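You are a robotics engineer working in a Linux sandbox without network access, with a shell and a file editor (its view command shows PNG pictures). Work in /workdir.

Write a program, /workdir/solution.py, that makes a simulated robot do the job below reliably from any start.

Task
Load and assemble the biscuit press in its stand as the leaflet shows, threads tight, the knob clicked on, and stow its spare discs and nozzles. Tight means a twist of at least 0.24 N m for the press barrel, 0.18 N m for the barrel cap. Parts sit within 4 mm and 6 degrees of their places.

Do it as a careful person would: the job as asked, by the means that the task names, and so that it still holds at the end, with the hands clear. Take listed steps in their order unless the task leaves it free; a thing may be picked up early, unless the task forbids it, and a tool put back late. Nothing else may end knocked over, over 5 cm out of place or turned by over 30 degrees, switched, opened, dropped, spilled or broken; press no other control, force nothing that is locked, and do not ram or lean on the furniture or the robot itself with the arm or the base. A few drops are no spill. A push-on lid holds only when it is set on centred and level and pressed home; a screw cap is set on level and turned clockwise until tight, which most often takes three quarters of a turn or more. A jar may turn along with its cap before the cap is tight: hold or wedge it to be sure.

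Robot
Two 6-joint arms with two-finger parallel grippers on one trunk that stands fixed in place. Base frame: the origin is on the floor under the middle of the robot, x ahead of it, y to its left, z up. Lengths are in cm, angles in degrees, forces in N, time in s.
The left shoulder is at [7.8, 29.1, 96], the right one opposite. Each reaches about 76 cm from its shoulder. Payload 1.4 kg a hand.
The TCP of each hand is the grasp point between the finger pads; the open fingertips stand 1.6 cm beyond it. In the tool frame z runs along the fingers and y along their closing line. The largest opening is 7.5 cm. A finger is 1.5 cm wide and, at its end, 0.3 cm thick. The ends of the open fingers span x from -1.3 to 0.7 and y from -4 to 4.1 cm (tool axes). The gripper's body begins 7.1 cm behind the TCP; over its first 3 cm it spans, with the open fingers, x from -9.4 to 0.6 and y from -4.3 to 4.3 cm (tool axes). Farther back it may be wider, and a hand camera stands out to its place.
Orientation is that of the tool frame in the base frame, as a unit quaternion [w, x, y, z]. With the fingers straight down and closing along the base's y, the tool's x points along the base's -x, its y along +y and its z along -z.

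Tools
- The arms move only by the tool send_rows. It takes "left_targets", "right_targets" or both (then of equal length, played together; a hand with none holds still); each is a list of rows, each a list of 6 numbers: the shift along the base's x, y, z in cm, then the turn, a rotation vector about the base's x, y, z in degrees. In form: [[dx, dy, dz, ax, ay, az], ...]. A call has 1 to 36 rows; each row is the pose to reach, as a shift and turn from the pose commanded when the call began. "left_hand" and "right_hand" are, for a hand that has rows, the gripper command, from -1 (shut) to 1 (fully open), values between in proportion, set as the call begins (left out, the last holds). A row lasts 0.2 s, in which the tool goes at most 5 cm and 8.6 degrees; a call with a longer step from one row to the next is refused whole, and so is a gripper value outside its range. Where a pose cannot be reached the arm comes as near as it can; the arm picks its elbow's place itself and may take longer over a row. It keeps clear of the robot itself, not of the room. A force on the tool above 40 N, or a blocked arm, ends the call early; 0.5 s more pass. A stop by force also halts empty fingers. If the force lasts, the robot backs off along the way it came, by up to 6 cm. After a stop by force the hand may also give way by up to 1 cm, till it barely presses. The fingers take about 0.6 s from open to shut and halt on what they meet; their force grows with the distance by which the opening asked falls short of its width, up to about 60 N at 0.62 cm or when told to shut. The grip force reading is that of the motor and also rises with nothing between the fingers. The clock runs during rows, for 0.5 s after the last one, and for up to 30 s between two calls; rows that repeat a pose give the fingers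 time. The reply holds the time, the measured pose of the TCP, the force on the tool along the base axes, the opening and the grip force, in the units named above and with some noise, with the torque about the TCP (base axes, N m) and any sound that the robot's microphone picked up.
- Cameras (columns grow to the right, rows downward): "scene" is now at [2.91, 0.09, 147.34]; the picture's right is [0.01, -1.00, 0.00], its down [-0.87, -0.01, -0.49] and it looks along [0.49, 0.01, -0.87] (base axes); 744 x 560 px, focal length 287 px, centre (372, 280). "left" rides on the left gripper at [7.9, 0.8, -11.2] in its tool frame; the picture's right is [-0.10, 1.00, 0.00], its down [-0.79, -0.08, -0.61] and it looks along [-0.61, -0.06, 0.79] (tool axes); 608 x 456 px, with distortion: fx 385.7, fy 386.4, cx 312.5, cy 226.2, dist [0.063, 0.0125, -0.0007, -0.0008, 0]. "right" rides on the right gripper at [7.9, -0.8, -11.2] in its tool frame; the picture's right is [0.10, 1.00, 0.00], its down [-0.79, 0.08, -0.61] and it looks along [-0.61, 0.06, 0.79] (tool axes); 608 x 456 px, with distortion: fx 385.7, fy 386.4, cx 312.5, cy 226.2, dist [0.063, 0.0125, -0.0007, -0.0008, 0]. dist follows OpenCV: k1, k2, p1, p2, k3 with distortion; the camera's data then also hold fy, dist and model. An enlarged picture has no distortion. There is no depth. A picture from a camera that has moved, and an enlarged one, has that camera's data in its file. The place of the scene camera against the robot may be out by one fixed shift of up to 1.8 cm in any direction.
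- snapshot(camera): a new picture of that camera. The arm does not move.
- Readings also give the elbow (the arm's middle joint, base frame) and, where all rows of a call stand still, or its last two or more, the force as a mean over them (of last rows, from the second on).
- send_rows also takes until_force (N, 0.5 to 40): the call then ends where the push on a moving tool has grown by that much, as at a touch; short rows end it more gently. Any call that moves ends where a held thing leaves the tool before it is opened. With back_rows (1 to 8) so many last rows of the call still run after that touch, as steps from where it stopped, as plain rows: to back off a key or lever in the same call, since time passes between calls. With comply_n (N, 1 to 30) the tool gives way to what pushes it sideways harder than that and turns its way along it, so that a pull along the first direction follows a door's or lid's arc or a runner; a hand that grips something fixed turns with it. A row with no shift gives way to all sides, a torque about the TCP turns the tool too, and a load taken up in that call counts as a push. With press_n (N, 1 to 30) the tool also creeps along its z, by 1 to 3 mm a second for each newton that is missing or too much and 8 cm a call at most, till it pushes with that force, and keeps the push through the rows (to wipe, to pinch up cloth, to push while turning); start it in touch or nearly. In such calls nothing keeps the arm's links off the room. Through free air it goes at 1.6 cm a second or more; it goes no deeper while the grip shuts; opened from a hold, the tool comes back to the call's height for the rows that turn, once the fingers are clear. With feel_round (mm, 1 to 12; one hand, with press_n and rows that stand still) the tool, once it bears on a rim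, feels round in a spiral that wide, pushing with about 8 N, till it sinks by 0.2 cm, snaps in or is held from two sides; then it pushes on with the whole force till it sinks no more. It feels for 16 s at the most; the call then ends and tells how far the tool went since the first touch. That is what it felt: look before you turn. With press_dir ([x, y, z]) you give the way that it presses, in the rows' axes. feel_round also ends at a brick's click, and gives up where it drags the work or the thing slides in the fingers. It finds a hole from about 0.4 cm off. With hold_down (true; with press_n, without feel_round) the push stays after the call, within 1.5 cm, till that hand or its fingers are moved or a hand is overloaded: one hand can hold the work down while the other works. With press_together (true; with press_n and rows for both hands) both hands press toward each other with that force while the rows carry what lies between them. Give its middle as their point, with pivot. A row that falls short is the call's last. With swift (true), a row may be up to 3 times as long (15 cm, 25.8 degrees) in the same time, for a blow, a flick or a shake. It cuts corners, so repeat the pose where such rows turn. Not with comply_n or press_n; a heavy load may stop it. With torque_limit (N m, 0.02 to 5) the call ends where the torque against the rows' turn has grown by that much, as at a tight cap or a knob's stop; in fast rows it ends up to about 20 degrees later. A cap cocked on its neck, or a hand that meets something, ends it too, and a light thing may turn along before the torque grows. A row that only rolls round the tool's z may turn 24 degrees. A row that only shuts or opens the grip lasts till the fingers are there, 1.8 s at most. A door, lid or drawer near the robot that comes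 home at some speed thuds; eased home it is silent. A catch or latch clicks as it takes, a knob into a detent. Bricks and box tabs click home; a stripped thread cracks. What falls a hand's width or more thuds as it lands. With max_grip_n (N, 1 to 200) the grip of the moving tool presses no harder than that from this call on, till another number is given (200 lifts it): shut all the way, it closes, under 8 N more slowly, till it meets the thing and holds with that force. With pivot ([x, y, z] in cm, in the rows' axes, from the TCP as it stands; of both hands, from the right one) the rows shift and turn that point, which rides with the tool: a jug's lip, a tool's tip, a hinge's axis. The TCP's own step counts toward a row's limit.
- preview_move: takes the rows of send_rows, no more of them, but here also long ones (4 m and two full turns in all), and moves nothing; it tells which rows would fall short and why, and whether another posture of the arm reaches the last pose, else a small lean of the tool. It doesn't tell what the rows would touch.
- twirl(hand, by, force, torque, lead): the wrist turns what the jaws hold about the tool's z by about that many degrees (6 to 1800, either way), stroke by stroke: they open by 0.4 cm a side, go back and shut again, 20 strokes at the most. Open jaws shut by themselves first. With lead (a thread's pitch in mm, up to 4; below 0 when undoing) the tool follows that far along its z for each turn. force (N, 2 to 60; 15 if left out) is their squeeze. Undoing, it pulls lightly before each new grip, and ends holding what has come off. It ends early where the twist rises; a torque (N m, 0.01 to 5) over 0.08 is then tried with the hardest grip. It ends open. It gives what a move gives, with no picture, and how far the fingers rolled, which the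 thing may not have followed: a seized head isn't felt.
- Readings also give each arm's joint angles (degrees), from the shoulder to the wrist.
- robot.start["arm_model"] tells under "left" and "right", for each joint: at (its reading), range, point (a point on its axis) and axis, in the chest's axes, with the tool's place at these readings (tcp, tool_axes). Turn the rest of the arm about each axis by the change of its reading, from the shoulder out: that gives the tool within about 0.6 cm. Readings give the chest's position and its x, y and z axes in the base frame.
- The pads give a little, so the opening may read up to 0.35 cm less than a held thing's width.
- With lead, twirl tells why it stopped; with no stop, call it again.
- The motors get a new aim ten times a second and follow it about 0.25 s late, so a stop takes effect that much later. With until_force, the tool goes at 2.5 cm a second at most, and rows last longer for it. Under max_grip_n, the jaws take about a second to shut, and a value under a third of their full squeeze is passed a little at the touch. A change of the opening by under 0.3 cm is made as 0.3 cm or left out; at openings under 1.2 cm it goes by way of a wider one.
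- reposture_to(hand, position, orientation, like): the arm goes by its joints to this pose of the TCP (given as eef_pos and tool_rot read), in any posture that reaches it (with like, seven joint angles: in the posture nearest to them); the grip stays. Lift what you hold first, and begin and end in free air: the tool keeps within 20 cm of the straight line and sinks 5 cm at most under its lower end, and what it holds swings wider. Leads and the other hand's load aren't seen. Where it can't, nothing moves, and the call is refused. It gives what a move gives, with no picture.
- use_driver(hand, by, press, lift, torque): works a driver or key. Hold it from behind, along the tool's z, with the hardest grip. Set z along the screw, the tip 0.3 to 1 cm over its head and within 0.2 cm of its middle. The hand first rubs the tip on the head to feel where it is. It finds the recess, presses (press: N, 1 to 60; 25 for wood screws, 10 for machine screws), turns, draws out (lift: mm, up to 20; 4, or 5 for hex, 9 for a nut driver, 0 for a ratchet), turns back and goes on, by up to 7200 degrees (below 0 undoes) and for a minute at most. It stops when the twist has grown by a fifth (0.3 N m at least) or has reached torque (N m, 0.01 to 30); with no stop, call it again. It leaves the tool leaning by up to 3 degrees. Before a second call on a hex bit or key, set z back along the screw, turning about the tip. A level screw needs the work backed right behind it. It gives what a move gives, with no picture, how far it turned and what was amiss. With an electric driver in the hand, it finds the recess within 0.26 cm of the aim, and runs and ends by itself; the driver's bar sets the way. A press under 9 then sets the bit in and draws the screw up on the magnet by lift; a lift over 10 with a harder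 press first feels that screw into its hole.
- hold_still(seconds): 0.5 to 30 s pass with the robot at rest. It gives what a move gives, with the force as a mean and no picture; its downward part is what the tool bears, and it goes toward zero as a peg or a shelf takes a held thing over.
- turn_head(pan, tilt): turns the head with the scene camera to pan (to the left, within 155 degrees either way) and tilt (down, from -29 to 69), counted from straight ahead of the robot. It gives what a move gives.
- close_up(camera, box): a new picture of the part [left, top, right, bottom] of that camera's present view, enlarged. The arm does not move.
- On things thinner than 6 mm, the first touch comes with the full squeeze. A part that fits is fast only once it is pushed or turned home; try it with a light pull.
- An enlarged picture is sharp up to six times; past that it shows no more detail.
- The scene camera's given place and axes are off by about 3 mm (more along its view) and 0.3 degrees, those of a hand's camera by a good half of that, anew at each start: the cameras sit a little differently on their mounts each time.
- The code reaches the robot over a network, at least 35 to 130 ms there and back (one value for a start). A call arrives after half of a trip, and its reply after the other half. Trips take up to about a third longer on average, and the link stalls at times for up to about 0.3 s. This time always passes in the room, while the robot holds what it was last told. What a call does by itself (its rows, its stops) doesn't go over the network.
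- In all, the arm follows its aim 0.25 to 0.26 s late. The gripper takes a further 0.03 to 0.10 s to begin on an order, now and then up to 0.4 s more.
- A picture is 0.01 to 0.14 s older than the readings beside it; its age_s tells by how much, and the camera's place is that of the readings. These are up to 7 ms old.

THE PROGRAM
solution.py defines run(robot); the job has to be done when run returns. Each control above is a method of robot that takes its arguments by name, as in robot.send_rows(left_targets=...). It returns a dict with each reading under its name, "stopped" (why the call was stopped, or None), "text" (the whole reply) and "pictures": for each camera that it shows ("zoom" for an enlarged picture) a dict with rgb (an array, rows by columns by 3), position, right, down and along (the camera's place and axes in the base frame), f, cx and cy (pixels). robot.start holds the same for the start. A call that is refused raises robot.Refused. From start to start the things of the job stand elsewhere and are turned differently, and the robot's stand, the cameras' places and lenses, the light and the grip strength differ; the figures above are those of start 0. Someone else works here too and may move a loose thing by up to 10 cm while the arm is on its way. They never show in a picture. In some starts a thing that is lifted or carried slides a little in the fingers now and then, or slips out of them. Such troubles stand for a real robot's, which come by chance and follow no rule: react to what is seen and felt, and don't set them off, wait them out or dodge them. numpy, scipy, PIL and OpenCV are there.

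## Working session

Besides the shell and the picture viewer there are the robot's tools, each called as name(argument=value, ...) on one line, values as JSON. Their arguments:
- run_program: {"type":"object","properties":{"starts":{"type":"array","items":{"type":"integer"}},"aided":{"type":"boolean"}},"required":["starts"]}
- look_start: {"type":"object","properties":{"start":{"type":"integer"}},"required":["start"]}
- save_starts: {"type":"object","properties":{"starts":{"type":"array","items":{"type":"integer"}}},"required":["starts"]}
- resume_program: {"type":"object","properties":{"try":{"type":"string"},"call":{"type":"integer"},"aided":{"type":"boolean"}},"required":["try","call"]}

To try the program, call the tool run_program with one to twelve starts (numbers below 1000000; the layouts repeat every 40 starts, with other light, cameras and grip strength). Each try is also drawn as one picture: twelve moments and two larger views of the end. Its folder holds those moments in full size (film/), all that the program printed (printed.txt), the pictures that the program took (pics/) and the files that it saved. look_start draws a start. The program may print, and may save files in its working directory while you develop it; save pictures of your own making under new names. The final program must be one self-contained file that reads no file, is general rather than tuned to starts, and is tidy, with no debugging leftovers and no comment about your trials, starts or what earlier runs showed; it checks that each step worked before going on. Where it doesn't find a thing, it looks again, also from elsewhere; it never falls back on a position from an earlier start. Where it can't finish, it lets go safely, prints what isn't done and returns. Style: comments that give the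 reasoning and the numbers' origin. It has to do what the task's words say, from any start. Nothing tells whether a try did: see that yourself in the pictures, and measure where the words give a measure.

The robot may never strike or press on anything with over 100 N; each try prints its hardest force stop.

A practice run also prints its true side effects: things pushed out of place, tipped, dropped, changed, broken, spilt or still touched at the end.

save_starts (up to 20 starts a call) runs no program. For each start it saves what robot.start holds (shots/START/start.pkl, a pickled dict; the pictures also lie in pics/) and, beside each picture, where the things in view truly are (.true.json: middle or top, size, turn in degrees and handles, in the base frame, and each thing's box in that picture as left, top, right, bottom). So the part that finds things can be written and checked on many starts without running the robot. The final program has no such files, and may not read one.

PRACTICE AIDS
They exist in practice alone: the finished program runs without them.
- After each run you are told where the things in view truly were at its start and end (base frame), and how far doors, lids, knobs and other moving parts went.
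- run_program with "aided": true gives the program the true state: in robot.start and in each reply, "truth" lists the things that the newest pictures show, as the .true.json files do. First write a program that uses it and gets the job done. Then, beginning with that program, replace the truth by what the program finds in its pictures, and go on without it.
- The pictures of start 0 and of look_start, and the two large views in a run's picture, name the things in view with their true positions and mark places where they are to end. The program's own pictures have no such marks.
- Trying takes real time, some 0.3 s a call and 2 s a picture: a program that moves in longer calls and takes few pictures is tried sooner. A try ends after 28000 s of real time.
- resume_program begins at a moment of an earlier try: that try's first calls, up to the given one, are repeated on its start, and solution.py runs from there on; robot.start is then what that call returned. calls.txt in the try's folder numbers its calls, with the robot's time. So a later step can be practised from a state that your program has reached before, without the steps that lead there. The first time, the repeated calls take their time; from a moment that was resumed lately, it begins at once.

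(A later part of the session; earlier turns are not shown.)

```bash
cd /workdir && cat src/c_vision.py src/d_parts.py
```

```text
# ---------------------------------------------------------------------------
# Vision. A part's model is projected into a picture and moved until its edges
# lie on edges of the picture that have the right colours on both sides.
# ---------------------------------------------------------------------------

# Hue as (log R/G, log B/G) less that of the table top, which takes out the
# light's and the camera's cast; then the spread along that hue and across it.
HUES = {
    "table": ((0.0, 0.0), 0.05, 0.05),
    "wood": ((0.33, -0.34), 0.13, 0.065),
    "grey": ((0.09, 0.04), 0.07, 0.06),
    "white": ((0.12, 0.01), 0.065, 0.06),
    "glass": ((0.08, 0.04), 0.07, 0.05),
    "steel": ((0.02, 0.0), 0.13, 0.10),
    "teal": ((-0.76, 0.06), 0.27, 0.10),
    "red": ((1.10, -0.05), 0.32, 0.16),
    "dough": ((0.22, -0.52), 0.16, 0.07),
    "yellow": ((0.32, -1.20), 0.35, 0.12),
    "blue": ((-0.26, 0.5), 0.22, 0.14),
}


def camera_pose(shot):
    axes = np.array([shot["right"], shot["down"], shot["along"]]).T
    return pose(shot["position"], Rotation.from_matrix(axes).as_matrix())


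class Picture:
    def __init__(self, shot, table_hue=None, shrink=1):
        self.shot, self.pose = shot, camera_pose(shot)
        self.focal = np.array([shot["f"], shot.get("fy", shot["f"])]) / shrink
        self.centre = np.array([shot["cx"], shot["cy"]]) / shrink - 0.5     # pixel indices count from its middle
        self.dist = np.array(shot.get("dist", np.zeros(5)), float)
        rgb = cv2.resize(np.asarray(shot["rgb"], np.float32), None, fx=1 / shrink, fy=1 / shrink, interpolation=cv2.INTER_AREA)
        self.rgb = cv2.GaussianBlur(rgb, (0, 0), 0.8)
        self.size = np.array(self.rgb.shape[1::-1])
        logs = np.log(self.rgb + 6)
        hue = logs[..., [0, 2]] - logs[..., [1]]
        self.table_hue, table_light = self.balance(hue, logs[..., 1], table_hue)
        self.hue, self.light = hue - self.table_hue, logs[..., 1] - table_light
        self.maps, self.shrunk = {}, {1: self}

    @staticmethod
    def balance(hue, light, guess):
        """Hue and brightness of the table top: the pale green nearest to the guess, or the greenest one."""
        bright = light[::4, ::4] > np.percentile(light[::4, ::4], 90) - 0.8
        hue, light = hue[::4, ::4][bright], light[::4, ::4][bright]
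        if guess is None:
            counts, edges, _ = np.histogram2d(*hue.T, bins=64, range=[(-0.32, 0.32)] * 2)
            counts = cv2.GaussianBlur(counts, (0, 0), 1.5)
            modes = np.argwhere((counts == cv2.dilate(counts, np.ones((5, 5)))) & (counts > 0.06 * counts.max()))
            guess = edges[modes[np.argmin(modes @ (2, 1))]] + 0.005
        for _ in range(4):
            weight = np.exp(-0.5 * ((hue - guess) ** 2).sum(1) / 0.025 ** 2) + 1e-9
            guess = weight @ hue / weight.sum()
        return guess.astype(np.float32), float(weight @ light / weight.sum())

    def coarse(self, body):
        """This picture shrunk until the body is some 50 pixels across, for searching."""
        radius = np.ptp(body.corners, axis=0).max() / 2 * self.focal[0] / norm(body.pose[:3, 3] - self.pose[:3, 3])
        shrink = 4 if radius > 110 else 2 if radius > 45 else 1
        if shrink not in self.shrunk:
            self.shrunk[shrink] = Picture(self.shot, self.table_hue, shrink)
        self.shrunk[shrink].pose = self.pose
        return self.shrunk[shrink]

    def likeness(self, material):
        """How well each pixel's colour suits a material, from 0 to 1."""
        if material not in self.maps:
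            if material == "black":
                like = np.clip((-0.3 - self.light) / 0.3, 0, 1) * (norm(self.hue - (0.17, 0.07), axis=2) < 0.3)
            else:
                mean, along, across = HUES[material]
                a = unit(np.array(mean) + 1e-6)
                off = (self.hue - np.float32(mean)) @ np.float32([a / along, [a[1] / across, -a[0] / across]]).T
                like = np.exp(-(off ** 2).sum(2) ** 2 / 16)
                if norm(mean) < 0.2:        # as neutral as the black fingers, but far brighter
                    like *= np.clip((self.light + (1.3 if material == "steel" else 0.9)) / 0.3, 0, 1)
                if material == "white":
                    like *= np.clip(0.7 + self.light * 1.2, 0.7, 1)
            self.maps[material] = like.astype(np.float32)
        return self.maps[material]

    def project(self, points):
        """Pixels of points given in the camera's frame."""
        x, y = (points[..., :2] / np.maximum(points[..., 2:], 0.5)).T
        k1, k2, p1, p2, k3 = self.dist
        r2 = np.minimum(x * x + y * y, 2)
        scale = 1 + r2 * (k1 + r2 * (k2 + r2 * k3))
        return np.array([x * scale + 2 * p1 * x * y + p2 * (r2 + 2 * x * x),
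                         y * scale + 2 * p2 * x * y + p1 * (r2 + 2 * y * y)]).T * self.focal + self.centre

    def pixel(self, points):
        return self.project(apply(inv(self.pose), points))

    def rays(self, pixels):
        """Unit rays through pixels, in the camera's frame."""
        flat = (np.array(pixels, float).reshape(-1, 1, 2) - self.centre) / self.focal
        flat = cv2.undistortPoints(flat, np.eye(3), self.dist)[:, 0]
        return unit(np.c_[flat, np.ones(len(flat))])

    def at_height(self, pixels, z):
        rays = self.rays(pixels) @ self.pose[:3, :3].T
        return self.pose[:3, 3] + rays * (z - self.pose[2, 3]) / np.minimum(rays[:, 2:], -0.05)


def sample(image, pixels):
    pixels = np.ascontiguousarray(pixels, np.float32)
    return cv2.remap(image, pixels, None, cv2.INTER_LINEAR, borderMode=cv2.BORDER_REPLICATE)


def spread(shift, turn):
    """A pose's covariance from standard deviations of its shift (cm) and turn (degrees)."""
    return np.diag(np.r_[np.ones(3) * shift, np.ones(3) * turn] ** 2)


EXACT = spread(1e-3, 1e-3)


class Body:
    """A shape at a pose. A held one rides with the camera, so the camera's error does not move it."""

    def __init__(self, solids, T, held=False):
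        self.solids, self.pose, self.held = solids, T, held
        self.corners = np.vstack([solid.corners for solid in solids])


def cast(placed, rays):
    """For rays from the camera and (solids, pose in the camera's frame) pairs:
    the distance, the pair's index, the material and the normal of the nearest hit."""
    depth, owner = np.full(len(rays), np.inf), np.full(len(rays), -1)
    material, normal = np.full(len(rays), "", "U8"), np.zeros((len(rays), 3))
    for index, (solids, T) in enumerate(placed):
        eye, local = inv(T)[:3, 3], rays @ T[:3, :3]
        for solid in solids:
            to_middle = solid.middle - eye
            near = np.flatnonzero(to_middle @ to_middle - (local @ to_middle) ** 2 < solid.radius ** 2)
            if len(near):
                distance, facing = solid.hit(eye, local[near])
                wins = distance < depth[near]
                near = near[wins]
                depth[near], owner[near], material[near] = distance[wins], index, solid.material
                normal[near] = facing[wins] @ T[:3, :3].T
    return depth, owner, material, normal


class Outline:
    """The visible edge points of the first placed body, with the material on either side of each."""

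    def __init__(self, picture, placed, most=600):
        solids, T = placed[0]
        spacing = max(4 * norm(T[:3, 3]) / picture.focal[0], 0.12)
        points, tangents, smooth = edge_samples(solids, inv(T)[:3, 3], spacing)
        points, tangents = apply(T, points), tangents @ T[:3, :3].T
        pixels = picture.project(points)
        keep = (points[:, 2] > 3) & (pixels > 5).all(1) & (pixels < picture.size - 6).all(1)
        self.framed = keep.mean()
        points, tangents, smooth, pixels = points[keep], tangents[keep], smooth[keep], pixels[keep]
        across = unit(np.cross(points, tangents))
        normals = unit(picture.project(points + 0.01 * across) - pixels)
        along = unit(picture.project(points + 0.01 * tangents) - pixels)
        normals = unit(normals - along * (normals * along).sum(1, keepdims=True))

        # One ray to each point tells whether it is in sight; one to either side what borders on it.
        reach, offset = norm(points, axis=1), 1.6 / picture.focal[0]
        rays = unit(np.vstack([unit(points) + side * offset * across for side in (-1, 1, 0)]))
        depth, owner, material, facing = (a.reshape(3, len(points), *a.shape[1:]) for a in cast(placed, rays))
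        in_sight = depth[2] > reach - 0.08
        covered = (depth[:2] < reach - np.where(owner[:2] == 0, np.where(smooth, 2.0, 0.8), 0.15)).any(0)
        own = (owner[:2] == 0) & (depth[:2] < reach + 0.8)
        crease = ((facing[0] * facing[1]).sum(1) < 0.7) | ~own.all(0) | (material[0] != material[1])
        keep = np.flatnonzero(in_sight & ~covered & own.any(0) & crease)
        self.length = len(keep) * spacing
        keep = keep[np.linspace(0, len(keep) - 1, min(most, len(keep))).astype(int)]
        self.points, self.pixels, self.normals, self.material = points[keep], pixels[keep], normals[keep], material[:2, keep]
        # A mere change of shading is a weaker clue than a change of colour.
        self.weight = np.where(self.material[0] == self.material[1], 0.4, 1.0)

    def colour_match(self, picture, pixels):
        """How well the colours beside the given places (points x trials x 2) suit each edge point."""
        match = np.ones(pixels.shape[:2], np.float32)
        for first, second in set(zip(*self.material)):
            rows = (self.material[0] == first) & (self.material[1] == second)
            for side, this, other in ((-1, first, second), (1, second, first)):
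                beside = pixels[rows] + 2.2 * side * self.normals[rows, None]
                if this:
                    match[rows] *= 0.15 + 0.85 * sample(picture.likeness(this), beside)
                elif other not in ("steel", "glass"):
                    match[rows] *= 1 - 0.7 * sample(picture.likeness(other), beside)
        return match

    def contrast(self, picture, pixels):
        """Strength of the picture's edge across the outline at the given places; 1 is a faint edge."""
        n = self.normals[:, None]
        t = n[..., ::-1] * (1, -1)
        step = sum(sample(picture.rgb, pixels + 0.7 * n + k * t) - sample(picture.rgb, pixels - 0.7 * n + k * t)
                   for k in (-1.5, 0, 1.5))
        return norm(step, axis=2) / (0.1 * sample(picture.rgb, pixels).mean(2) + 5)

    def candidates(self, picture, window):
        """Up to three edges of the picture along each point's normal: their offsets and merits."""
        offsets = np.arange(-window, window + 0.1, 0.5)
        pixels = self.pixels[:, None] + offsets[:, None] * self.normals[:, None]
        strength = self.contrast(picture, pixels)
        before, here, after = strength[:, :-2], strength[:, 1:-1], strength[:, 2:]
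        merit = ((here > before) & (here >= after)) * here ** 2 / (1 + here ** 2) * self.colour_match(picture, pixels[:, 1:-1])
        exact = offsets[1:-1] + 0.25 * (before - after) / np.minimum(before - 2 * here + after, -1e-6)
        best = np.argsort(-merit, axis=1)[:, :3]
        return np.take_along_axis(exact, best, 1), np.take_along_axis(merit, best, 1)

    def best_shift(self, picture, radius):
        """The shift of the whole outline (pixels) at which it suits the picture best, and how well."""
        shift = np.zeros(2)
        for span, pitch in ((radius, max(2.5, radius / 20)), (2, 1.0)):
            grid = np.arange(-span, span + 0.1, pitch)
            shifts = shift + np.stack(np.meshgrid(grid, grid), -1).reshape(-1, 2)
            pixels = self.pixels[:, None] + shifts
            strength = self.contrast(picture, pixels) ** 2
            merit = self.weight @ (strength / (1 + strength) * self.colour_match(picture, pixels))
            shift = shifts[np.argmax(merit)]
        return shift, merit.max() / self.weight.sum()


class Fit:
    """The most likely poses of a body and of the camera, given a picture and how sure both were before.
    score: the share of the body's visible outline that the picture bears out; seen: that outline's length in cm;
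    framed: the share of the body that lies within the picture."""

    def __init__(self, picture, body, covariance, others, camera_covariance=EXACT):
        self.picture, self.body, self.others, self.start = picture, body, others, (picture.pose, body.pose)
        self.prior = self.information = np.linalg.inv(block_diag(camera_covariance, covariance))
        self.state, self.score, self.seen, self.framed = np.zeros(12), 0.0, 0.0, 0.0

    @property
    def camera(self):
        return nudged(self.start[0], self.state[:6])

    @property
    def camera_covariance(self):
        return np.linalg.inv(self.information)[:6, :6]

    @property
    def pose(self):
        return nudged(self.start[1], self.state[6:])

    def placed(self):
        views = inv(self.camera), inv(self.start[0])
        return [(b.solids, views[b.held] @ T) for b, T in [(self.body, self.pose)] + [(b, b.pose) for b in self.others]]

    def jacobian(self, picture, P, directions):
        """Pixels that each point moves along its direction for a unit change of the state."""
        R = self.camera[:3, :3]
        pull = picture.focal[0] / P[:, 2:] * np.c_[directions, -(directions * P[:, :2]).sum(1) / P[:, 2]]
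        arms = P, P - apply(inv(self.camera), self.pose[:3, 3])
        camera, body = (np.c_[pull @ R.T, np.radians(np.cross(arm, pull) @ R.T)] for arm in arms)
        return np.c_[-camera, body]

    def slide(self, reach):
        """Slides the whole outline up to reach (cm) across the picture to where it suits best."""
        picture = self.picture.coarse(self.body)
        outline = Outline(picture, self.placed(), 110)
        if len(outline.points) >= 8:
            shift, self.score = outline.best_shift(picture, reach * picture.focal[0] / outline.points[:, 2].mean())
            J = np.array([self.jacobian(picture, outline.points, np.tile(d, (len(outline.points), 1))).mean(0) for d in np.eye(2)])
            self.state += np.linalg.solve(self.prior + J.T @ J, J.T @ shift - self.prior @ self.state)
        return self

    def refine(self):
        coarse = self.picture.coarse(self.body)
        for picture, window, widths in ((coarse, 8, (4, 3, 2, 1.5)), (coarse, 4, (2, 1.5, 1)),
                                        (self.picture, 6, (3, 2, 1.5, 1)), (self.picture, 3, (1, 0.7, 0.7, 0.6))):
            outline = Outline(picture, self.placed())
            self.score, self.seen, self.framed = 0.0, outline.length, outline.framed
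            if len(outline.points) < 8:
                break
            J, change = self.jacobian(picture, outline.points, outline.normals), np.zeros(12)
            offsets, merits = outline.candidates(picture, window)
            for width in widths:
                vote = merits * np.exp(-0.5 * ((offsets - (J @ change)[:, None]) / width) ** 2)
                share = vote / (vote.sum(1, keepdims=True) + 0.15)
                trust = share.sum(1) * outline.weight / max(width, 1.0) ** 2
                target = (share * offsets).sum(1) / (share.sum(1) + 1e-9)
                self.information = self.prior + J.T @ (J * trust[:, None])
                change = np.linalg.solve(self.information, J.T @ (trust * target) - self.prior @ self.state)
            self.state += change
            support = (merits * (np.abs(offsets - (J @ change)[:, None]) < 1.3)).max(1)
            self.score = support @ outline.weight / outline.weight.sum()
        self.score *= np.sqrt(self.colour_share(0))
        return self

    def colour_share(self, index):
        """How well the colours suit the body within its outline (index 0), or bare table around it (index -1)."""
        placed = self.placed()
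        pixels = self.picture.project(apply(placed[0][1], self.body.corners))
        margin = 0.2 * np.ptp(pixels, axis=0) * (index < 0)
        low, high = np.clip([pixels.min(0) - margin, pixels.max(0) + margin], 0, self.picture.size - 1)
        grid = np.stack(np.meshgrid(*np.linspace(low, high, 22).T), -1).reshape(-1, 2)
        _, owner, material, _ = cast(placed, self.picture.rays(grid))
        like = [sample(self.picture.likeness(m or "table"), grid[None, (owner == index) & (material == m)])[0]
                for m in set(material[owner == index]) - {"glass"}]
        return np.concatenate(like).mean() if like else 0.5

# ---------------------------------------------------------------------------
# The things of the job. Sizes are measured from enlarged camera pictures. A
# part's z axis points up as it sits in the press; its origin is at its foot.
# ---------------------------------------------------------------------------

BOARD = 2.2     # the stand's top face, above the table
SOCKET, SLOTS, PEGS = (-5.8, 0), ((2.5, 2.4), (2.5, -2.4)), ((8.3, 2.4), (8.3, -2.4))
PEDESTAL, BLOCK_SLOTS = (-3.8, 0), ((3.5, 2.2), (3.5, -2.2))
DISC_RADIUS = 2.2


def slot_walls(x, y, floor):
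    return [wall for side in (-1, 1) for wall in (
        block("wood", (x, y + side * 0.55, floor + 0.8), (5.4, 0.4, 1.6)),
        block("wood", (x + side * 2.465, y, floor + 0.8), (0.47, 0.7, 1.6)))]


def stand_solids():
    hexagon = dict(bore=2.87, at=SOCKET, sides=6, bore_sides=6)
    solids = [block("wood", (0, 0, BOARD - 0.9), (20.96, 9.5, 1.8)),
              turned("wood", BOARD, BOARD + 0.6, 3.52, edges="b", **hexagon),
              turned("grey", BOARD + 0.6, BOARD + 0.62, 3.52, edges="t", **hexagon)]
    for slot, peg in zip(SLOTS, PEGS):
        solids += slot_walls(*slot, BOARD) + [turned("wood", BOARD, BOARD + 0.8, 0.83, at=peg),
                                              turned("wood", BOARD + 0.8, BOARD + 1.17, 0.83, 0.55, at=peg, edges="ft")]
    return solids


def block_solids():
    return [block("wood", (0, 0, 0.6), (14, 8, 1.2)), turned("wood", 1.2, 2.2, 1.3, at=PEDESTAL, edges=""),
            *slot_walls(*BLOCK_SLOTS[0], 1.2), *slot_walls(*BLOCK_SLOTS[1], 1.2)]


def finger_solids(opening):
    """Both fingers and the gripper's body, in the tool frame. A finger is a tapering plate,
    given by z, front edge, back edge and thickness of five sections."""
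    sections = ((1.6, 0.68, -0.69, 0.15), (-1.09, 0.57, -2.68, 0.74), (-2.56, 0.72, -3.56, 1.16),
                (-4.52, 0.7, -4.77, 2.01), (-6.2, 0.7, -6.5, 2.4))
    solids = [block("black", (-4.3, 0, -9), (10.4, 18, 5.8))]
    solids[0].lines = []
    for side in (-1, 1):
        corners = np.array([[(x, side * (opening / 2 + 0.04 + y), z) for x, y in ((front, thick), (back, 0), (front, 0), (back, 0.5 * thick))]
                            for z, front, back, thick in sections])
        for k in range(4):
            solids.append(hull("black", corners[k:k + 2].reshape(-1, 3)))
            # The edges that stand out against the table as the hand's camera sees them.
            solids[-1].lines = [corners[k:k + 2, 0]] * (k < 3) + [corners[k:k + 2, 1]] * (k < 2) + [corners[0, 1:3]] * (k == 0)
    return solids


class Part(Body):
    """colour: the material to search for, and mark: its height on the part.
    grip: height on the axis that the pads close on; reach: how far the fingertips go past that point.
    width: the opening there; squeeze: the grip force in N.
    period: the turn about z after which the part looks the same (0 if it is round)."""

    def __init__(self, name, solids, colour, mark, grip=0.0, reach=0.0, width=0.0, squeeze=25, period=0, two_sided=False):
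        super().__init__(solids, None)
        self.name, self.colour, self.mark, self.period, self.two_sided = name, colour, mark, period, two_sided
        self.grip, self.reach, self.width, self.squeeze = grip, reach, width, squeeze
        self.height, self.radius = self.corners[:, 2].max(), norm(self.corners[:, :2], axis=1).max()
        self.laid_out = pose()      # how it lies on the table at the start
        self.seat = None            # its pose in the stand's frame, once it is in place

    @property
    def middle(self):
        return apply(self.pose, Z * self.height / 2)

    @property
    def tilt(self):
        return angle(self.pose[:3, 2], Z)


def make_parts():
    def disc(colour):
        return Part(f"{colour} disc", [turned(colour, 0, 0.4, DISC_RADIUS - 0.02)], colour, 0.4, 0.2, 0.2, 4.4, two_sided=True)

    def nozzle(name):
        return Part(name, [turned("steel", 0, 1.29, 1.25, edges="bf"), turned("steel", 1.29, 3.8, 1.25, 0.55, bore=0.44, edges="ft"),
                           turned("black", 3.7, 3.78, 0.44, edges="")], "steel", 2.6, 0.9, 0.55, 2.5)

    parts = [
        Part("stand", stand_solids(), "wood", BOARD, period=360),
        Part("drying block", block_solids(), "wood", 1.2, period=360),
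        Part("saucer", [turned("white", 0, 1.1, 2.8, 4.2, bore=2.6, edges="t")], "white", 0.8),
        Part("ring", [turned("teal", 0, 0.4, 2.8, bore=1.8, sides=6), turned("teal", 0.4, 1.6, 2.8, bore=2.3, sides=6)],
             "teal", 1.2, 1.3, 0.35, 5.6, period=60),
        Part("cap", [turned("teal", 0, 1.5, 2.7, bore=0.48)], "teal", 1.2, 0.9, 0.6, 5.4),
        Part("barrel", [turned("glass", 0, 10, 2.2, bore=2.0, edges="ft"), turned("teal", 1.3, 2.0, 2.23, bore=2.15, edges="bt")],
             "teal", 1.65, 8.6, 1.0, 4.4),
        # Soft food keeps a dent from about 7 N on.
        Part("dough", [turned("dough", 0, 5, 1.75)], "dough", 3.5, 4.4, 0.6, 3.5, squeeze=4, two_sided=True),
        Part("plunger", [turned("white", 0, 0.67, 1.9), turned("steel", 0.67, 9.07, 0.4),
                         turned("steel", 9.07, 9.2, 0.4, 0.28, edges="t")], "white", 0.6, 8.0, 1.2, 0.8),
        Part("knob", [turned("white", 0, 1.57, 1.0, 1.1, edges="bf"), turned("white", 1.57, 2.55, 1.8),
                      turned("white", 2.55, 2.9, 1.8, 1.55, edges="ft")], "white", 2.5, 2.1, 0.8, 3.6),
        disc("red"), disc("blue"), disc("yellow"), nozzle("first nozzle"), nozzle("second nozzle")]
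    parts = {part.name: part for part in parts}
    parts["barrel"].laid_out, parts["dough"].laid_out = resting_poses(parts["barrel"])[1], pose(0.4 * Z)
    for name in ("saucer", "red disc", "blue disc", "yellow disc"):     # found by way of the dough and the drying block
        parts[name].laid_out = None
    return parts


def on_edge(x, y, floor):
    """A disc standing in a slot that runs along x."""
    return pose((x, y + 0.2, floor + DISC_RADIUS), about(0, 90))


def resting_poses(part):
    """The ways a round part can lie on a flat top at the origin: one for each long edge of its profile."""
    radii = part.corners[:, 0] if part.period else norm(part.corners[:, :2], axis=1)
    profile = np.c_[np.r_[radii, -radii], np.tile(part.corners[:, 2], 2)].round(3)
    outline, poses = ConvexHull(profile), []
    for (a, b), (out, up, offset) in zip(outline.simplices, outline.equations):
        if out > -1e-6 and norm(profile[a] - profile[b]) > 0.9 and not (part.two_sided and up > 0.99):
            R = about(1, np.degrees(np.arctan2(out, -up)))
            if all(angle(R[:, 2], T[:3, 2]) > 8 for T in poses):
                poses.append(pose((-R[0, 2] * part.mark, 0, -offset), R))
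    return sorted(poses, key=lambda T: -T[2, 2])
```

```bash
cd /workdir && cat src/e_arm.py src/f_plan.py
```

```text
# ---------------------------------------------------------------------------
# Arms. Moves are planned in joint angles, because the joints' friction and the
# errors of their readings both belong to single joints.
# ---------------------------------------------------------------------------

# Link lengths and joint ranges as robot.start["arm_model"] gives them.
UPPER_ARM, FOREARM, WRIST, HAND = 26.4, np.array([24.5, 0, 6]), 7.4, np.array([4.4, 0, 16.63])
LOWEST = np.array([-148, -88, 2, -88, 2, -118.0])
HIGHEST = np.array([173, 118, 175, 88, 178, 118.0])
DOWN = np.diag([-1.0, 1, -1])
PARKED = np.array([-45, 0, 95, 80, 90, 0.0])    # swung outward, clear of the head camera's view of the table
# Friction makes each joint stop this many degrees short of its aim, moving up and moving down.
DRAG = np.array([[0.35, 1.55, 0.75, 1.2, 1.05, 0.85], [0.35, 1.75, 1.45, 1.15, 1.05, 0.85]])
FULL_OPENING = 7.5
TIP = np.array([0, 0, 1.6])     # midway between the fingertips' ends, in the tool frame


class Failure(Exception):
    """A step did not work out."""


class Link:
    """The robot, with its latest readings at hand."""

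    def __init__(self, robot):
        self.robot, self.reading = robot, dict(robot.start)

    def call(self, control, **arguments):
        reply = getattr(self.robot, control)(**arguments)
        self.reading.update(reply)
        return reply


class Arm:
    def __init__(self, link, name):
        self.link, self.name, self.side = link, name, 1 if name == "right" else -1
        self.base = np.array(link.reading["chest position"]) + (6, -30 * self.side, 0)
        self.aim, self.drag = self.joints, DRAG.copy()
        shot, q = link.reading["pictures"][name], self.read("tool_rot")
        self.mount = inv(pose(self.read("eef_pos"), Rotation.from_quat(np.roll(q, -1)).as_matrix())) @ camera_pose(shot)
        self.mount_doubt = spread(0.16, 0.15)
        # What the readings miss: an offset for each joint, a shift of the whole arm against the
        # head camera, and a small remainder that holds only near the posture of the last picture.
        self.error = np.zeros(15)
        self.doubt = np.diag(np.r_[[2.5] * 6, [1.0] * 3, [0.15] * 3, [0.3] * 3] ** 2)
        self.looked_from = self.joints
        self.calibrated = False
        self.load, self.hold = None, None       # the part in the hand, and its pose in the tool frame

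    def read(self, key):
        return np.array(self.link.reading[f"{self.name}_{key}"], float)

    @property
    def joints(self):
        return np.delete(self.read("joint angles"), 2)

    @property
    def opening(self):
        return float(self.read("opening"))

    def chain(self, q):
        """Elbow, wrist and tool pose for joint angles (or an array of them), taken at face value."""
        q0, q1, q2, q3, q4, q5 = np.moveaxis(q, -1, 0)
        turret = about(2, self.side * q0)
        elbow = self.base + turret @ (2 * X) + turret @ about(1, q1) @ (UPPER_ARM * Z)
        wrist = elbow + turret @ about(1, q1 + q2 - 90) @ FOREARM
        pitch = turret @ about(1, q1 + q2 + q3 - 180)
        R = pitch @ about(0, self.side * (90 - q4)) @ about(2, -self.side * q5) @ DOWN
        return elbow, wrist, pose(wrist - pitch @ (WRIST * Z) + R @ HAND, R)

    def tool(self, q=None, error=None):
        """Where the tool truly is at these readings."""
        q, error = self.joints if q is None else q, self.error if error is None else error
        return nudged(self.chain(q + error[:6])[2], np.r_[error[6:9], 0, 0, 0] + error[9:])

    def solve(self, T):
        """The readings at which the tool truly is at T (NaN out of reach); undoes tool()."""
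        T = nudged(T, -np.r_[self.error[6:9], 0, 0, 0] - self.error[9:])
        x, y, z = np.moveaxis(T[..., :3, 3] - T[..., :3, :3] @ HAND - self.base, -1, 0)
        azimuth = np.degrees(np.arctan2(y, x))
        M = about(2, -azimuth) @ T[..., :3, :3] @ DOWN
        pitch, roll = np.arctan2(M[..., 0, 2], M[..., 2, 2]), np.arctan2(M[..., 1, 0], M[..., 1, 1])
        out, up = np.hypot(x, y) - 2 + WRIST * np.sin(pitch), z + WRIST * np.cos(pitch)
        span, forearm = np.hypot(out, up), norm(FOREARM)
        with np.errstate(invalid="ignore"):
            q1 = np.arctan2(out, up) - np.arccos((UPPER_ARM ** 2 + span ** 2 - forearm ** 2) / (2 * UPPER_ARM * span))
            q2 = np.arccos((span ** 2 - UPPER_ARM ** 2 - forearm ** 2) / (2 * UPPER_ARM * forearm))
        q2 = q2 + np.arctan2(FOREARM[2], FOREARM[0])
        q4 = np.pi / 2 + self.side * np.arcsin(np.clip(M[..., 1, 2], -1, 1))
        q = [self.side * np.radians(azimuth), q1, q2, pitch + np.pi - q1 - q2, q4, -self.side * roll]
        return np.degrees(np.stack(q, -1)) - self.error[:6]

    # -- learning the errors from pictures --

    def camera(self):
        """The hand camera's pose, its covariance, and how the pose depends on the errors."""
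        kept = np.exp(-norm((self.joints - self.looked_from) / (40, 40, 40, 60, 60, 120)))
        fade = np.r_[np.ones(9), np.full(6, kept)]
        self.error, self.doubt = self.error * fade, self.doubt * np.outer(fade, fade)
        self.doubt[9:, 9:] += spread(0.15, 0.3) * (1 - kept ** 2) + spread(0.02, 0.04)
        self.looked_from = self.joints
        T = self.tool() @ self.mount
        H = np.array([step_between(T, self.tool(error=self.error + 0.01 * e) @ self.mount) for e in np.eye(15)]).T * 100
        return T, H @ self.doubt @ H.T, H

    def learn(self, expected, found, found_covariance):
        T, covariance, H = expected
        gain = self.doubt @ H.T @ np.linalg.inv(covariance)
        self.error = self.error + gain @ step_between(T, found)
        self.doubt = self.doubt - gain @ (covariance - found_covariance) @ gain.T

    # -- moving --

    def play(self, aims, opening=None, **options):
        """Sends joint aims as rows, with more rows between them where a step would be too long."""
        if opening is not None:
            options[f"{self.name}_hand"] = float(np.clip(2 * opening / FULL_OPENING - 1, -1, 1))
        rows, last = [], self.aim
        for aim in aims:
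            tenths = self.chain(np.linspace(last, aim, 11))[2]
            steps = np.array([step_between(a, b) for a, b in zip(tenths, tenths[1:])]) * 10
            count = int(max(norm(steps[:, :3], axis=1).max() / 4.5, norm(steps[:, 3:], axis=1).max() / 8)) + 1
            rows += list(np.linspace(last, aim, count + 1)[1:])
            last = aim
        for first in range(0, len(rows), 36):
            start, batch = self.chain(self.aim)[2], np.array(rows[first:first + 36])
            targets = [step_between(start, T).tolist() for T in self.chain(batch)[2]]
            reply = self.link.call("send_rows", **{f"{self.name}_targets": targets}, **options)
            self.aim = batch[-1]
        return reply

    def lead(self, direction):
        """How far ahead of the joints the aim has to be for them to move that way."""
        return np.where(direction > 0, self.drag[0], self.drag[1]) * np.sign(direction)

    def rest(self, q):
        """The aim in the middle of the friction's dead band, where the joints stick firmly at q."""
        return q + (self.drag[0] - self.drag[1]) / 2

    def follow(self, path, free=True, **options):
        """Takes the joints through a path, each led by its drag in the direction that it moves.
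        Where the way is free, what the joints miss at its end corrects the drag for the next move."""
        aims, at, way = [], self.joints, np.zeros(6)
        for q in path:
            moving = np.abs(q - at) > 0.06
            way = np.where(moving, np.sign(q - at), way)
            lead = np.where(way == 0, self.rest(np.zeros(6)), self.lead(way))
            if not aims:
                aims.append(at + lead)
            at = np.where(moving, q, at)
            aims.append(at + lead)
        reply = self.play(aims + [aims[-1]] * 2 + [self.rest(at)], **options)
        if free:
            short = np.clip((at - self.joints) * way, -0.4, 0.4)
            self.drag = np.clip(self.drag + 0.6 * short * np.array([way > 0, way < 0]), 0.4 * DRAG, 1.3 * DRAG + 0.3)
        return reply

    def line(self, T, pitch=1.5, **options):
        """Takes the tool straight to T, by pitch (cm) a row."""
        start = self.tool()
        step = step_between(start, T)
        count = int(max(norm(step[:3]) / pitch, norm(step[3:]) / 5)) + 1
        path = self.solve(np.array([nudged(start, step * (k + 1) / count) for k in range(count)]))
        if np.isnan(path).any():
            raise Failure(f"the {self.name} arm cannot reach that far")
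        return self.follow(path, **options)

    def by_wrist(self, q, point, goal):
        """q with the two wrist joints changed so that a point of the tool comes over goal."""
        def place(joints):
            return apply(self.tool(joints), point)[:2]
        J = np.array([place(q + e) - place(q) for e in np.eye(6)[3:5]]).T
        return q + np.r_[0, 0, 0, np.linalg.solve(J.T @ J + 0.002 * np.eye(2), J.T @ (goal[:2] - place(q))), 0]

    def settle(self, T, point=TIP, tolerance=0.06):
        """Creeps up on T until a point of the tool is within tolerance. The big joints move in jerks
        of a millimetre or two, so the last bit is left to the wrist."""
        goal = apply(T, point)
        for _ in range(7):
            miss = goal - apply(self.tool(), point)
            if norm(miss[:2]) > 0.3 or abs(miss[2]) > 2 * tolerance or norm(step_between(self.tool(), T)[3:]) > 1.2:
                self.line(T)
            elif norm(miss[:2]) > tolerance:
                self.follow([self.by_wrist(self.joints, point, goal)])
            else:
                break

    def set_fingers(self, opening, force=200):
        self.play([self.aim] * (7 if opening == 0 else 3), opening, max_grip_n=force)

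# ---------------------------------------------------------------------------
# Planning: how to hold a part, and how to get there without touching anything.
# ---------------------------------------------------------------------------

# Balls (x, y, z, radius) that cover the hand in the tool frame, with a margin on all but the fingers.
FINGER_BALLS = np.array([(0.55, 0.14, 1.45, 0.16), (-0.6, 0.14, 1.45, 0.16), (0.45, 0.2, 0.6, 0.25), (-1.2, 0.2, 0.6, 0.25),
                         (0.35, 0.3, -0.6, 0.35), (-2.0, 0.3, -0.6, 0.35), (0.1, 0.7, -2.4, 0.7), (-2.8, 0.6, -2.4, 0.7),
                         (-0.3, 1.1, -4.8, 1.1), (-2.4, 1.0, -4.8, 1.1), (-4.5, 0.9, -4.8, 1.1)])
HAND_BALLS = np.array([(x, y, -8.9, 2.6) for x in (-7.7, -4.4, -1.1) for y in (-2.8, 0, 2.8)]
                      + [(x, y, -7.4, 1.0) for x in (-9.2, 0.4) for y in (-4.2, 4.2)]
                      + [(-4.4, 0, -13, 4.5), (-4.4, 0, -18, 5.0), (8.7, 0, -12.3, 3.4), (5.2, 0, -13, 1.8), (2, 0, -13.3, 1.8)])
# The room that the robot keeps round the hand against its own body, as preview_move shows it.
GUARD_BALLS = np.array([(-1, 0, -6, 9.3), (-4.1, 0, -11.3, 11.6), (8.3, 0, -12, 4.8)])
LEAN = 0.5      # the leaflets lean back by this much for each cm of height


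def hand_balls(opening):
    fingers = FINGER_BALLS + (0, opening / 2, 0, 0)
    return np.vstack([fingers, fingers * (1, -1, 1, 1), HAND_BALLS])


def load_balls(part, hold):
    """Balls round the corners of a part that sits at pose hold in the tool frame."""
    corners = np.vstack([solid.corners[::2] for solid in part.solids] + [Z * part.height / 2])
    return np.c_[apply(hold, corners), np.full(len(corners), 0.05)]


def gaps_to(body, centres, radii):
    """How far each ball is from a body; only roughly if that is more than 3 cm."""
    local = apply(inv(body.pose), centres)
    gaps = norm(np.maximum(np.maximum(body.corners.min(0) - local, local - body.corners.max(0)), 0), axis=1) - radii
    near = np.flatnonzero(gaps < 3)
    if len(near):
        exact = np.min([(local[near] @ s.planes[:, :3].T - s.planes[:, 3]).max(1) for s in body.solids], axis=0)
        gaps[near] = np.maximum(exact - radii[near], np.where(gaps[near] > -radii[near], gaps[near], -np.inf))
    return gaps


class Room:
    """Everything a hand has to keep clear of."""
    CELL, CORNER, SHAPE = 0.5, np.array([5.0, -75.0]), (190, 320)       # a map of the table top

    def __init__(self, parts):
        self.parts, self.table = parts, None
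        self.backdrop = np.full(self.SHAPE, 50.0)       # distance to the foot of the leaflets and the wall
        self.bare = np.zeros(self.SHAPE)                # distance to the nearest spot that is not bare table

    def look_up(self, chart, xy):
        cells = ((xy - self.CORNER) / self.CELL + 0.5).astype(int)
        return chart[np.clip(cells[..., 0], 0, self.SHAPE[0] - 1), np.clip(cells[..., 1], 0, self.SHAPE[1] - 1)]

    def bodies(self, *left_out):
        return [p for p in self.parts.values() if p.pose is not None and not p.held and p not in left_out]

    def clearance(self, arm, q, balls, bodies):
        """The least gap between the arm, at each set of joint angles, and the room."""
        elbow, wrist, _ = arm.chain(q + arm.error[:6])
        links = np.stack([wrist + share * (elbow - wrist) for share in (0, 0.3, 0.6)], 1) + arm.error[6:9]
        centres = np.concatenate([apply(arm.tool(q), balls[:, :3]), links], 1).reshape(-1, 3)
        radii = np.tile(np.r_[balls[:, 3], 5.5, 5, 5], len(q))
        height = centres[:, 2] - self.table
        gaps = np.minimum(height, self.look_up(self.backdrop, centres[:, :2] - np.outer(LEAN * height, (1, 0)))) - radii
        for body in bodies:
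            gaps = np.minimum(gaps, gaps_to(body, centres, radii))
        gaps = gaps.reshape(len(q), -1).min(1)
        # The robot refuses rows that come near its own mounting plate, and judges that by its readings.
        own = apply(arm.chain(q)[2], GUARD_BALLS[:, :3]) - arm.base
        to_plate = np.hypot(np.maximum(own[..., 0] - 8, 0), own[..., 2] + 10)
        to_turret = np.hypot(np.maximum(norm(own[..., :2], axis=-1) - 5, 0), np.maximum(np.abs(own[..., 2] + 5) - 2, 0))
        return np.minimum(gaps, (np.minimum(to_plate, to_turret) - GUARD_BALLS[:, 3]).min(1) * 3)

    def cost(self, arm, poses, balls, bodies, margin=0.6):
        """How awkward each tool pose is: inf if out of reach or colliding, else from 0 up."""
        q = arm.solve(poses.reshape(-1, 4, 4))
        slack = np.nan_to_num(np.minimum(q - LOWEST, HIGHEST - q), nan=-1.0)
        slack[:, 2] -= 22       # near full stretch the elbow has to turn far for the smallest move
        cost, fine = np.full(len(q), np.inf), slack.min(1) > 3
        if fine.any():
            gap = self.clearance(arm, q[fine], balls, bodies)
            low = apply(poses.reshape(-1, 4, 4)[fine], HAND_BALLS[:, :3])[..., 2] - HAND_BALLS[:, 3] - self.table
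            cost[fine] = (np.where(gap > 0, 0, np.inf) + (np.clip(1 - gap / margin, 0, 1)) ** 2
                          + np.clip(1 - low.min(1) / 4, 0, 1) * 2      # things of other jobs are up to 4 cm high
                          + (np.clip(1 - slack[fine] / (15, 15, 30, 12, 15, 15), 0, 1) ** 2).sum(1) * 2)
        return cost.reshape(poses.shape[:-2])

    def route(self, arm, goal, balls, bodies):
        """Joint angles that lead to goal clear of the room: straight, or over one or two points higher up."""
        start, scale = arm.joints, np.array([1, 1, 0.8, 0.5, 0.4, 0.25])
        at_ends = self.clearance(arm, np.array([start, goal]), balls, bodies)

        def passable(points):
            q = np.vstack([np.linspace(a, b, int(np.abs((b - a) * scale).max() / 1.5) + 2) for a, b in zip(points, points[1:])])
            way = np.r_[0, np.cumsum(norm(np.diff(arm.chain(q)[2][:, :3, 3], axis=0), axis=1))]
            needed = np.minimum(1.5, np.minimum(at_ends[0] + 0.25 * way, at_ends[1] + 0.25 * (way[-1] - way)) - 0.2)
            return (self.clearance(arm, q, balls, bodies) > needed).all()

        if passable([start, goal]):
            return [goal]
        random = np.random.default_rng(0)
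        for size in (0.5, 1, 2):
            shares = random.uniform(-0.1, 1.1, (60, 1)).clip(0, 1)
            vias = start + shares * (goal - start) + size * random.normal((0, -10, -2, 4, 0, 0), (7, 8, 10, 12, 8, 14), (60, 6))
            vias = np.vstack([vias] + [arm.solve(lifted(arm.tool(q), size * h)) for q in (start, goal) for h in (4, 7, 10)])
            vias = vias[((vias > LOWEST + (2, 2, 22, 2, 2, 2)) & (vias < HIGHEST - 2)).all(1)]
            vias = vias[self.clearance(arm, vias, balls, bodies) > 1.5] if len(vias) else vias
            firsts = [v for v in vias if passable([start, v, v])]
            options = [[v] for v in firsts] + [[v, w] for v in firsts[-12:] for w in vias[-12:]]
            options.sort(key=lambda o: norm(np.diff([start, *o, goal], axis=0) * scale, axis=1).sum() + 10 * len(o))
            for option in options:
                if passable([start, *option, goal]):
                    return [*option, goal]
        return None


def rim_grips(part, tilts):
    """Tool poses in a part's frame that close across its axis, tilted about the closing line from
    straight down its axis. Returns them with a cost that prefers deep and upright grips."""
    grips, costs = [], []
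    for share in (1, 0.6, 0.3) if part.reach > 0.5 else (1,):
        R = about(2, 90) @ about(1, np.asarray(tilts, float)) @ DOWN        # closing along x, across the ring's flats
        grips.append(pose(Z * part.grip + R @ (Z * part.reach * share - TIP), R))
        costs.append(3 * (1 - share) + (np.asarray(tilts) / 22.0) ** 2)
    return np.concatenate(grips), np.concatenate(costs)


def face_grips():
    """Tool poses in a disc's frame that pinch it by its faces, the tips 0.3 cm short of its centre."""
    R = np.array([about(1, -90) @ about(2, turn) for turn in (90, -90)])
    return pose(Z * 0.2 - R @ (TIP + 0.3 * Z), R), np.zeros(2)


def likenesses(part):
    """The turns after which a part is the same: about its axis and, if it is two-sided, end over end."""
    spins = upright((0, 0, 0), np.arange(0, 360, part.period or 10))
    return np.concatenate([spins, spins @ pose(Z * part.height, about(0, 180))]) if part.two_sided else spins
```

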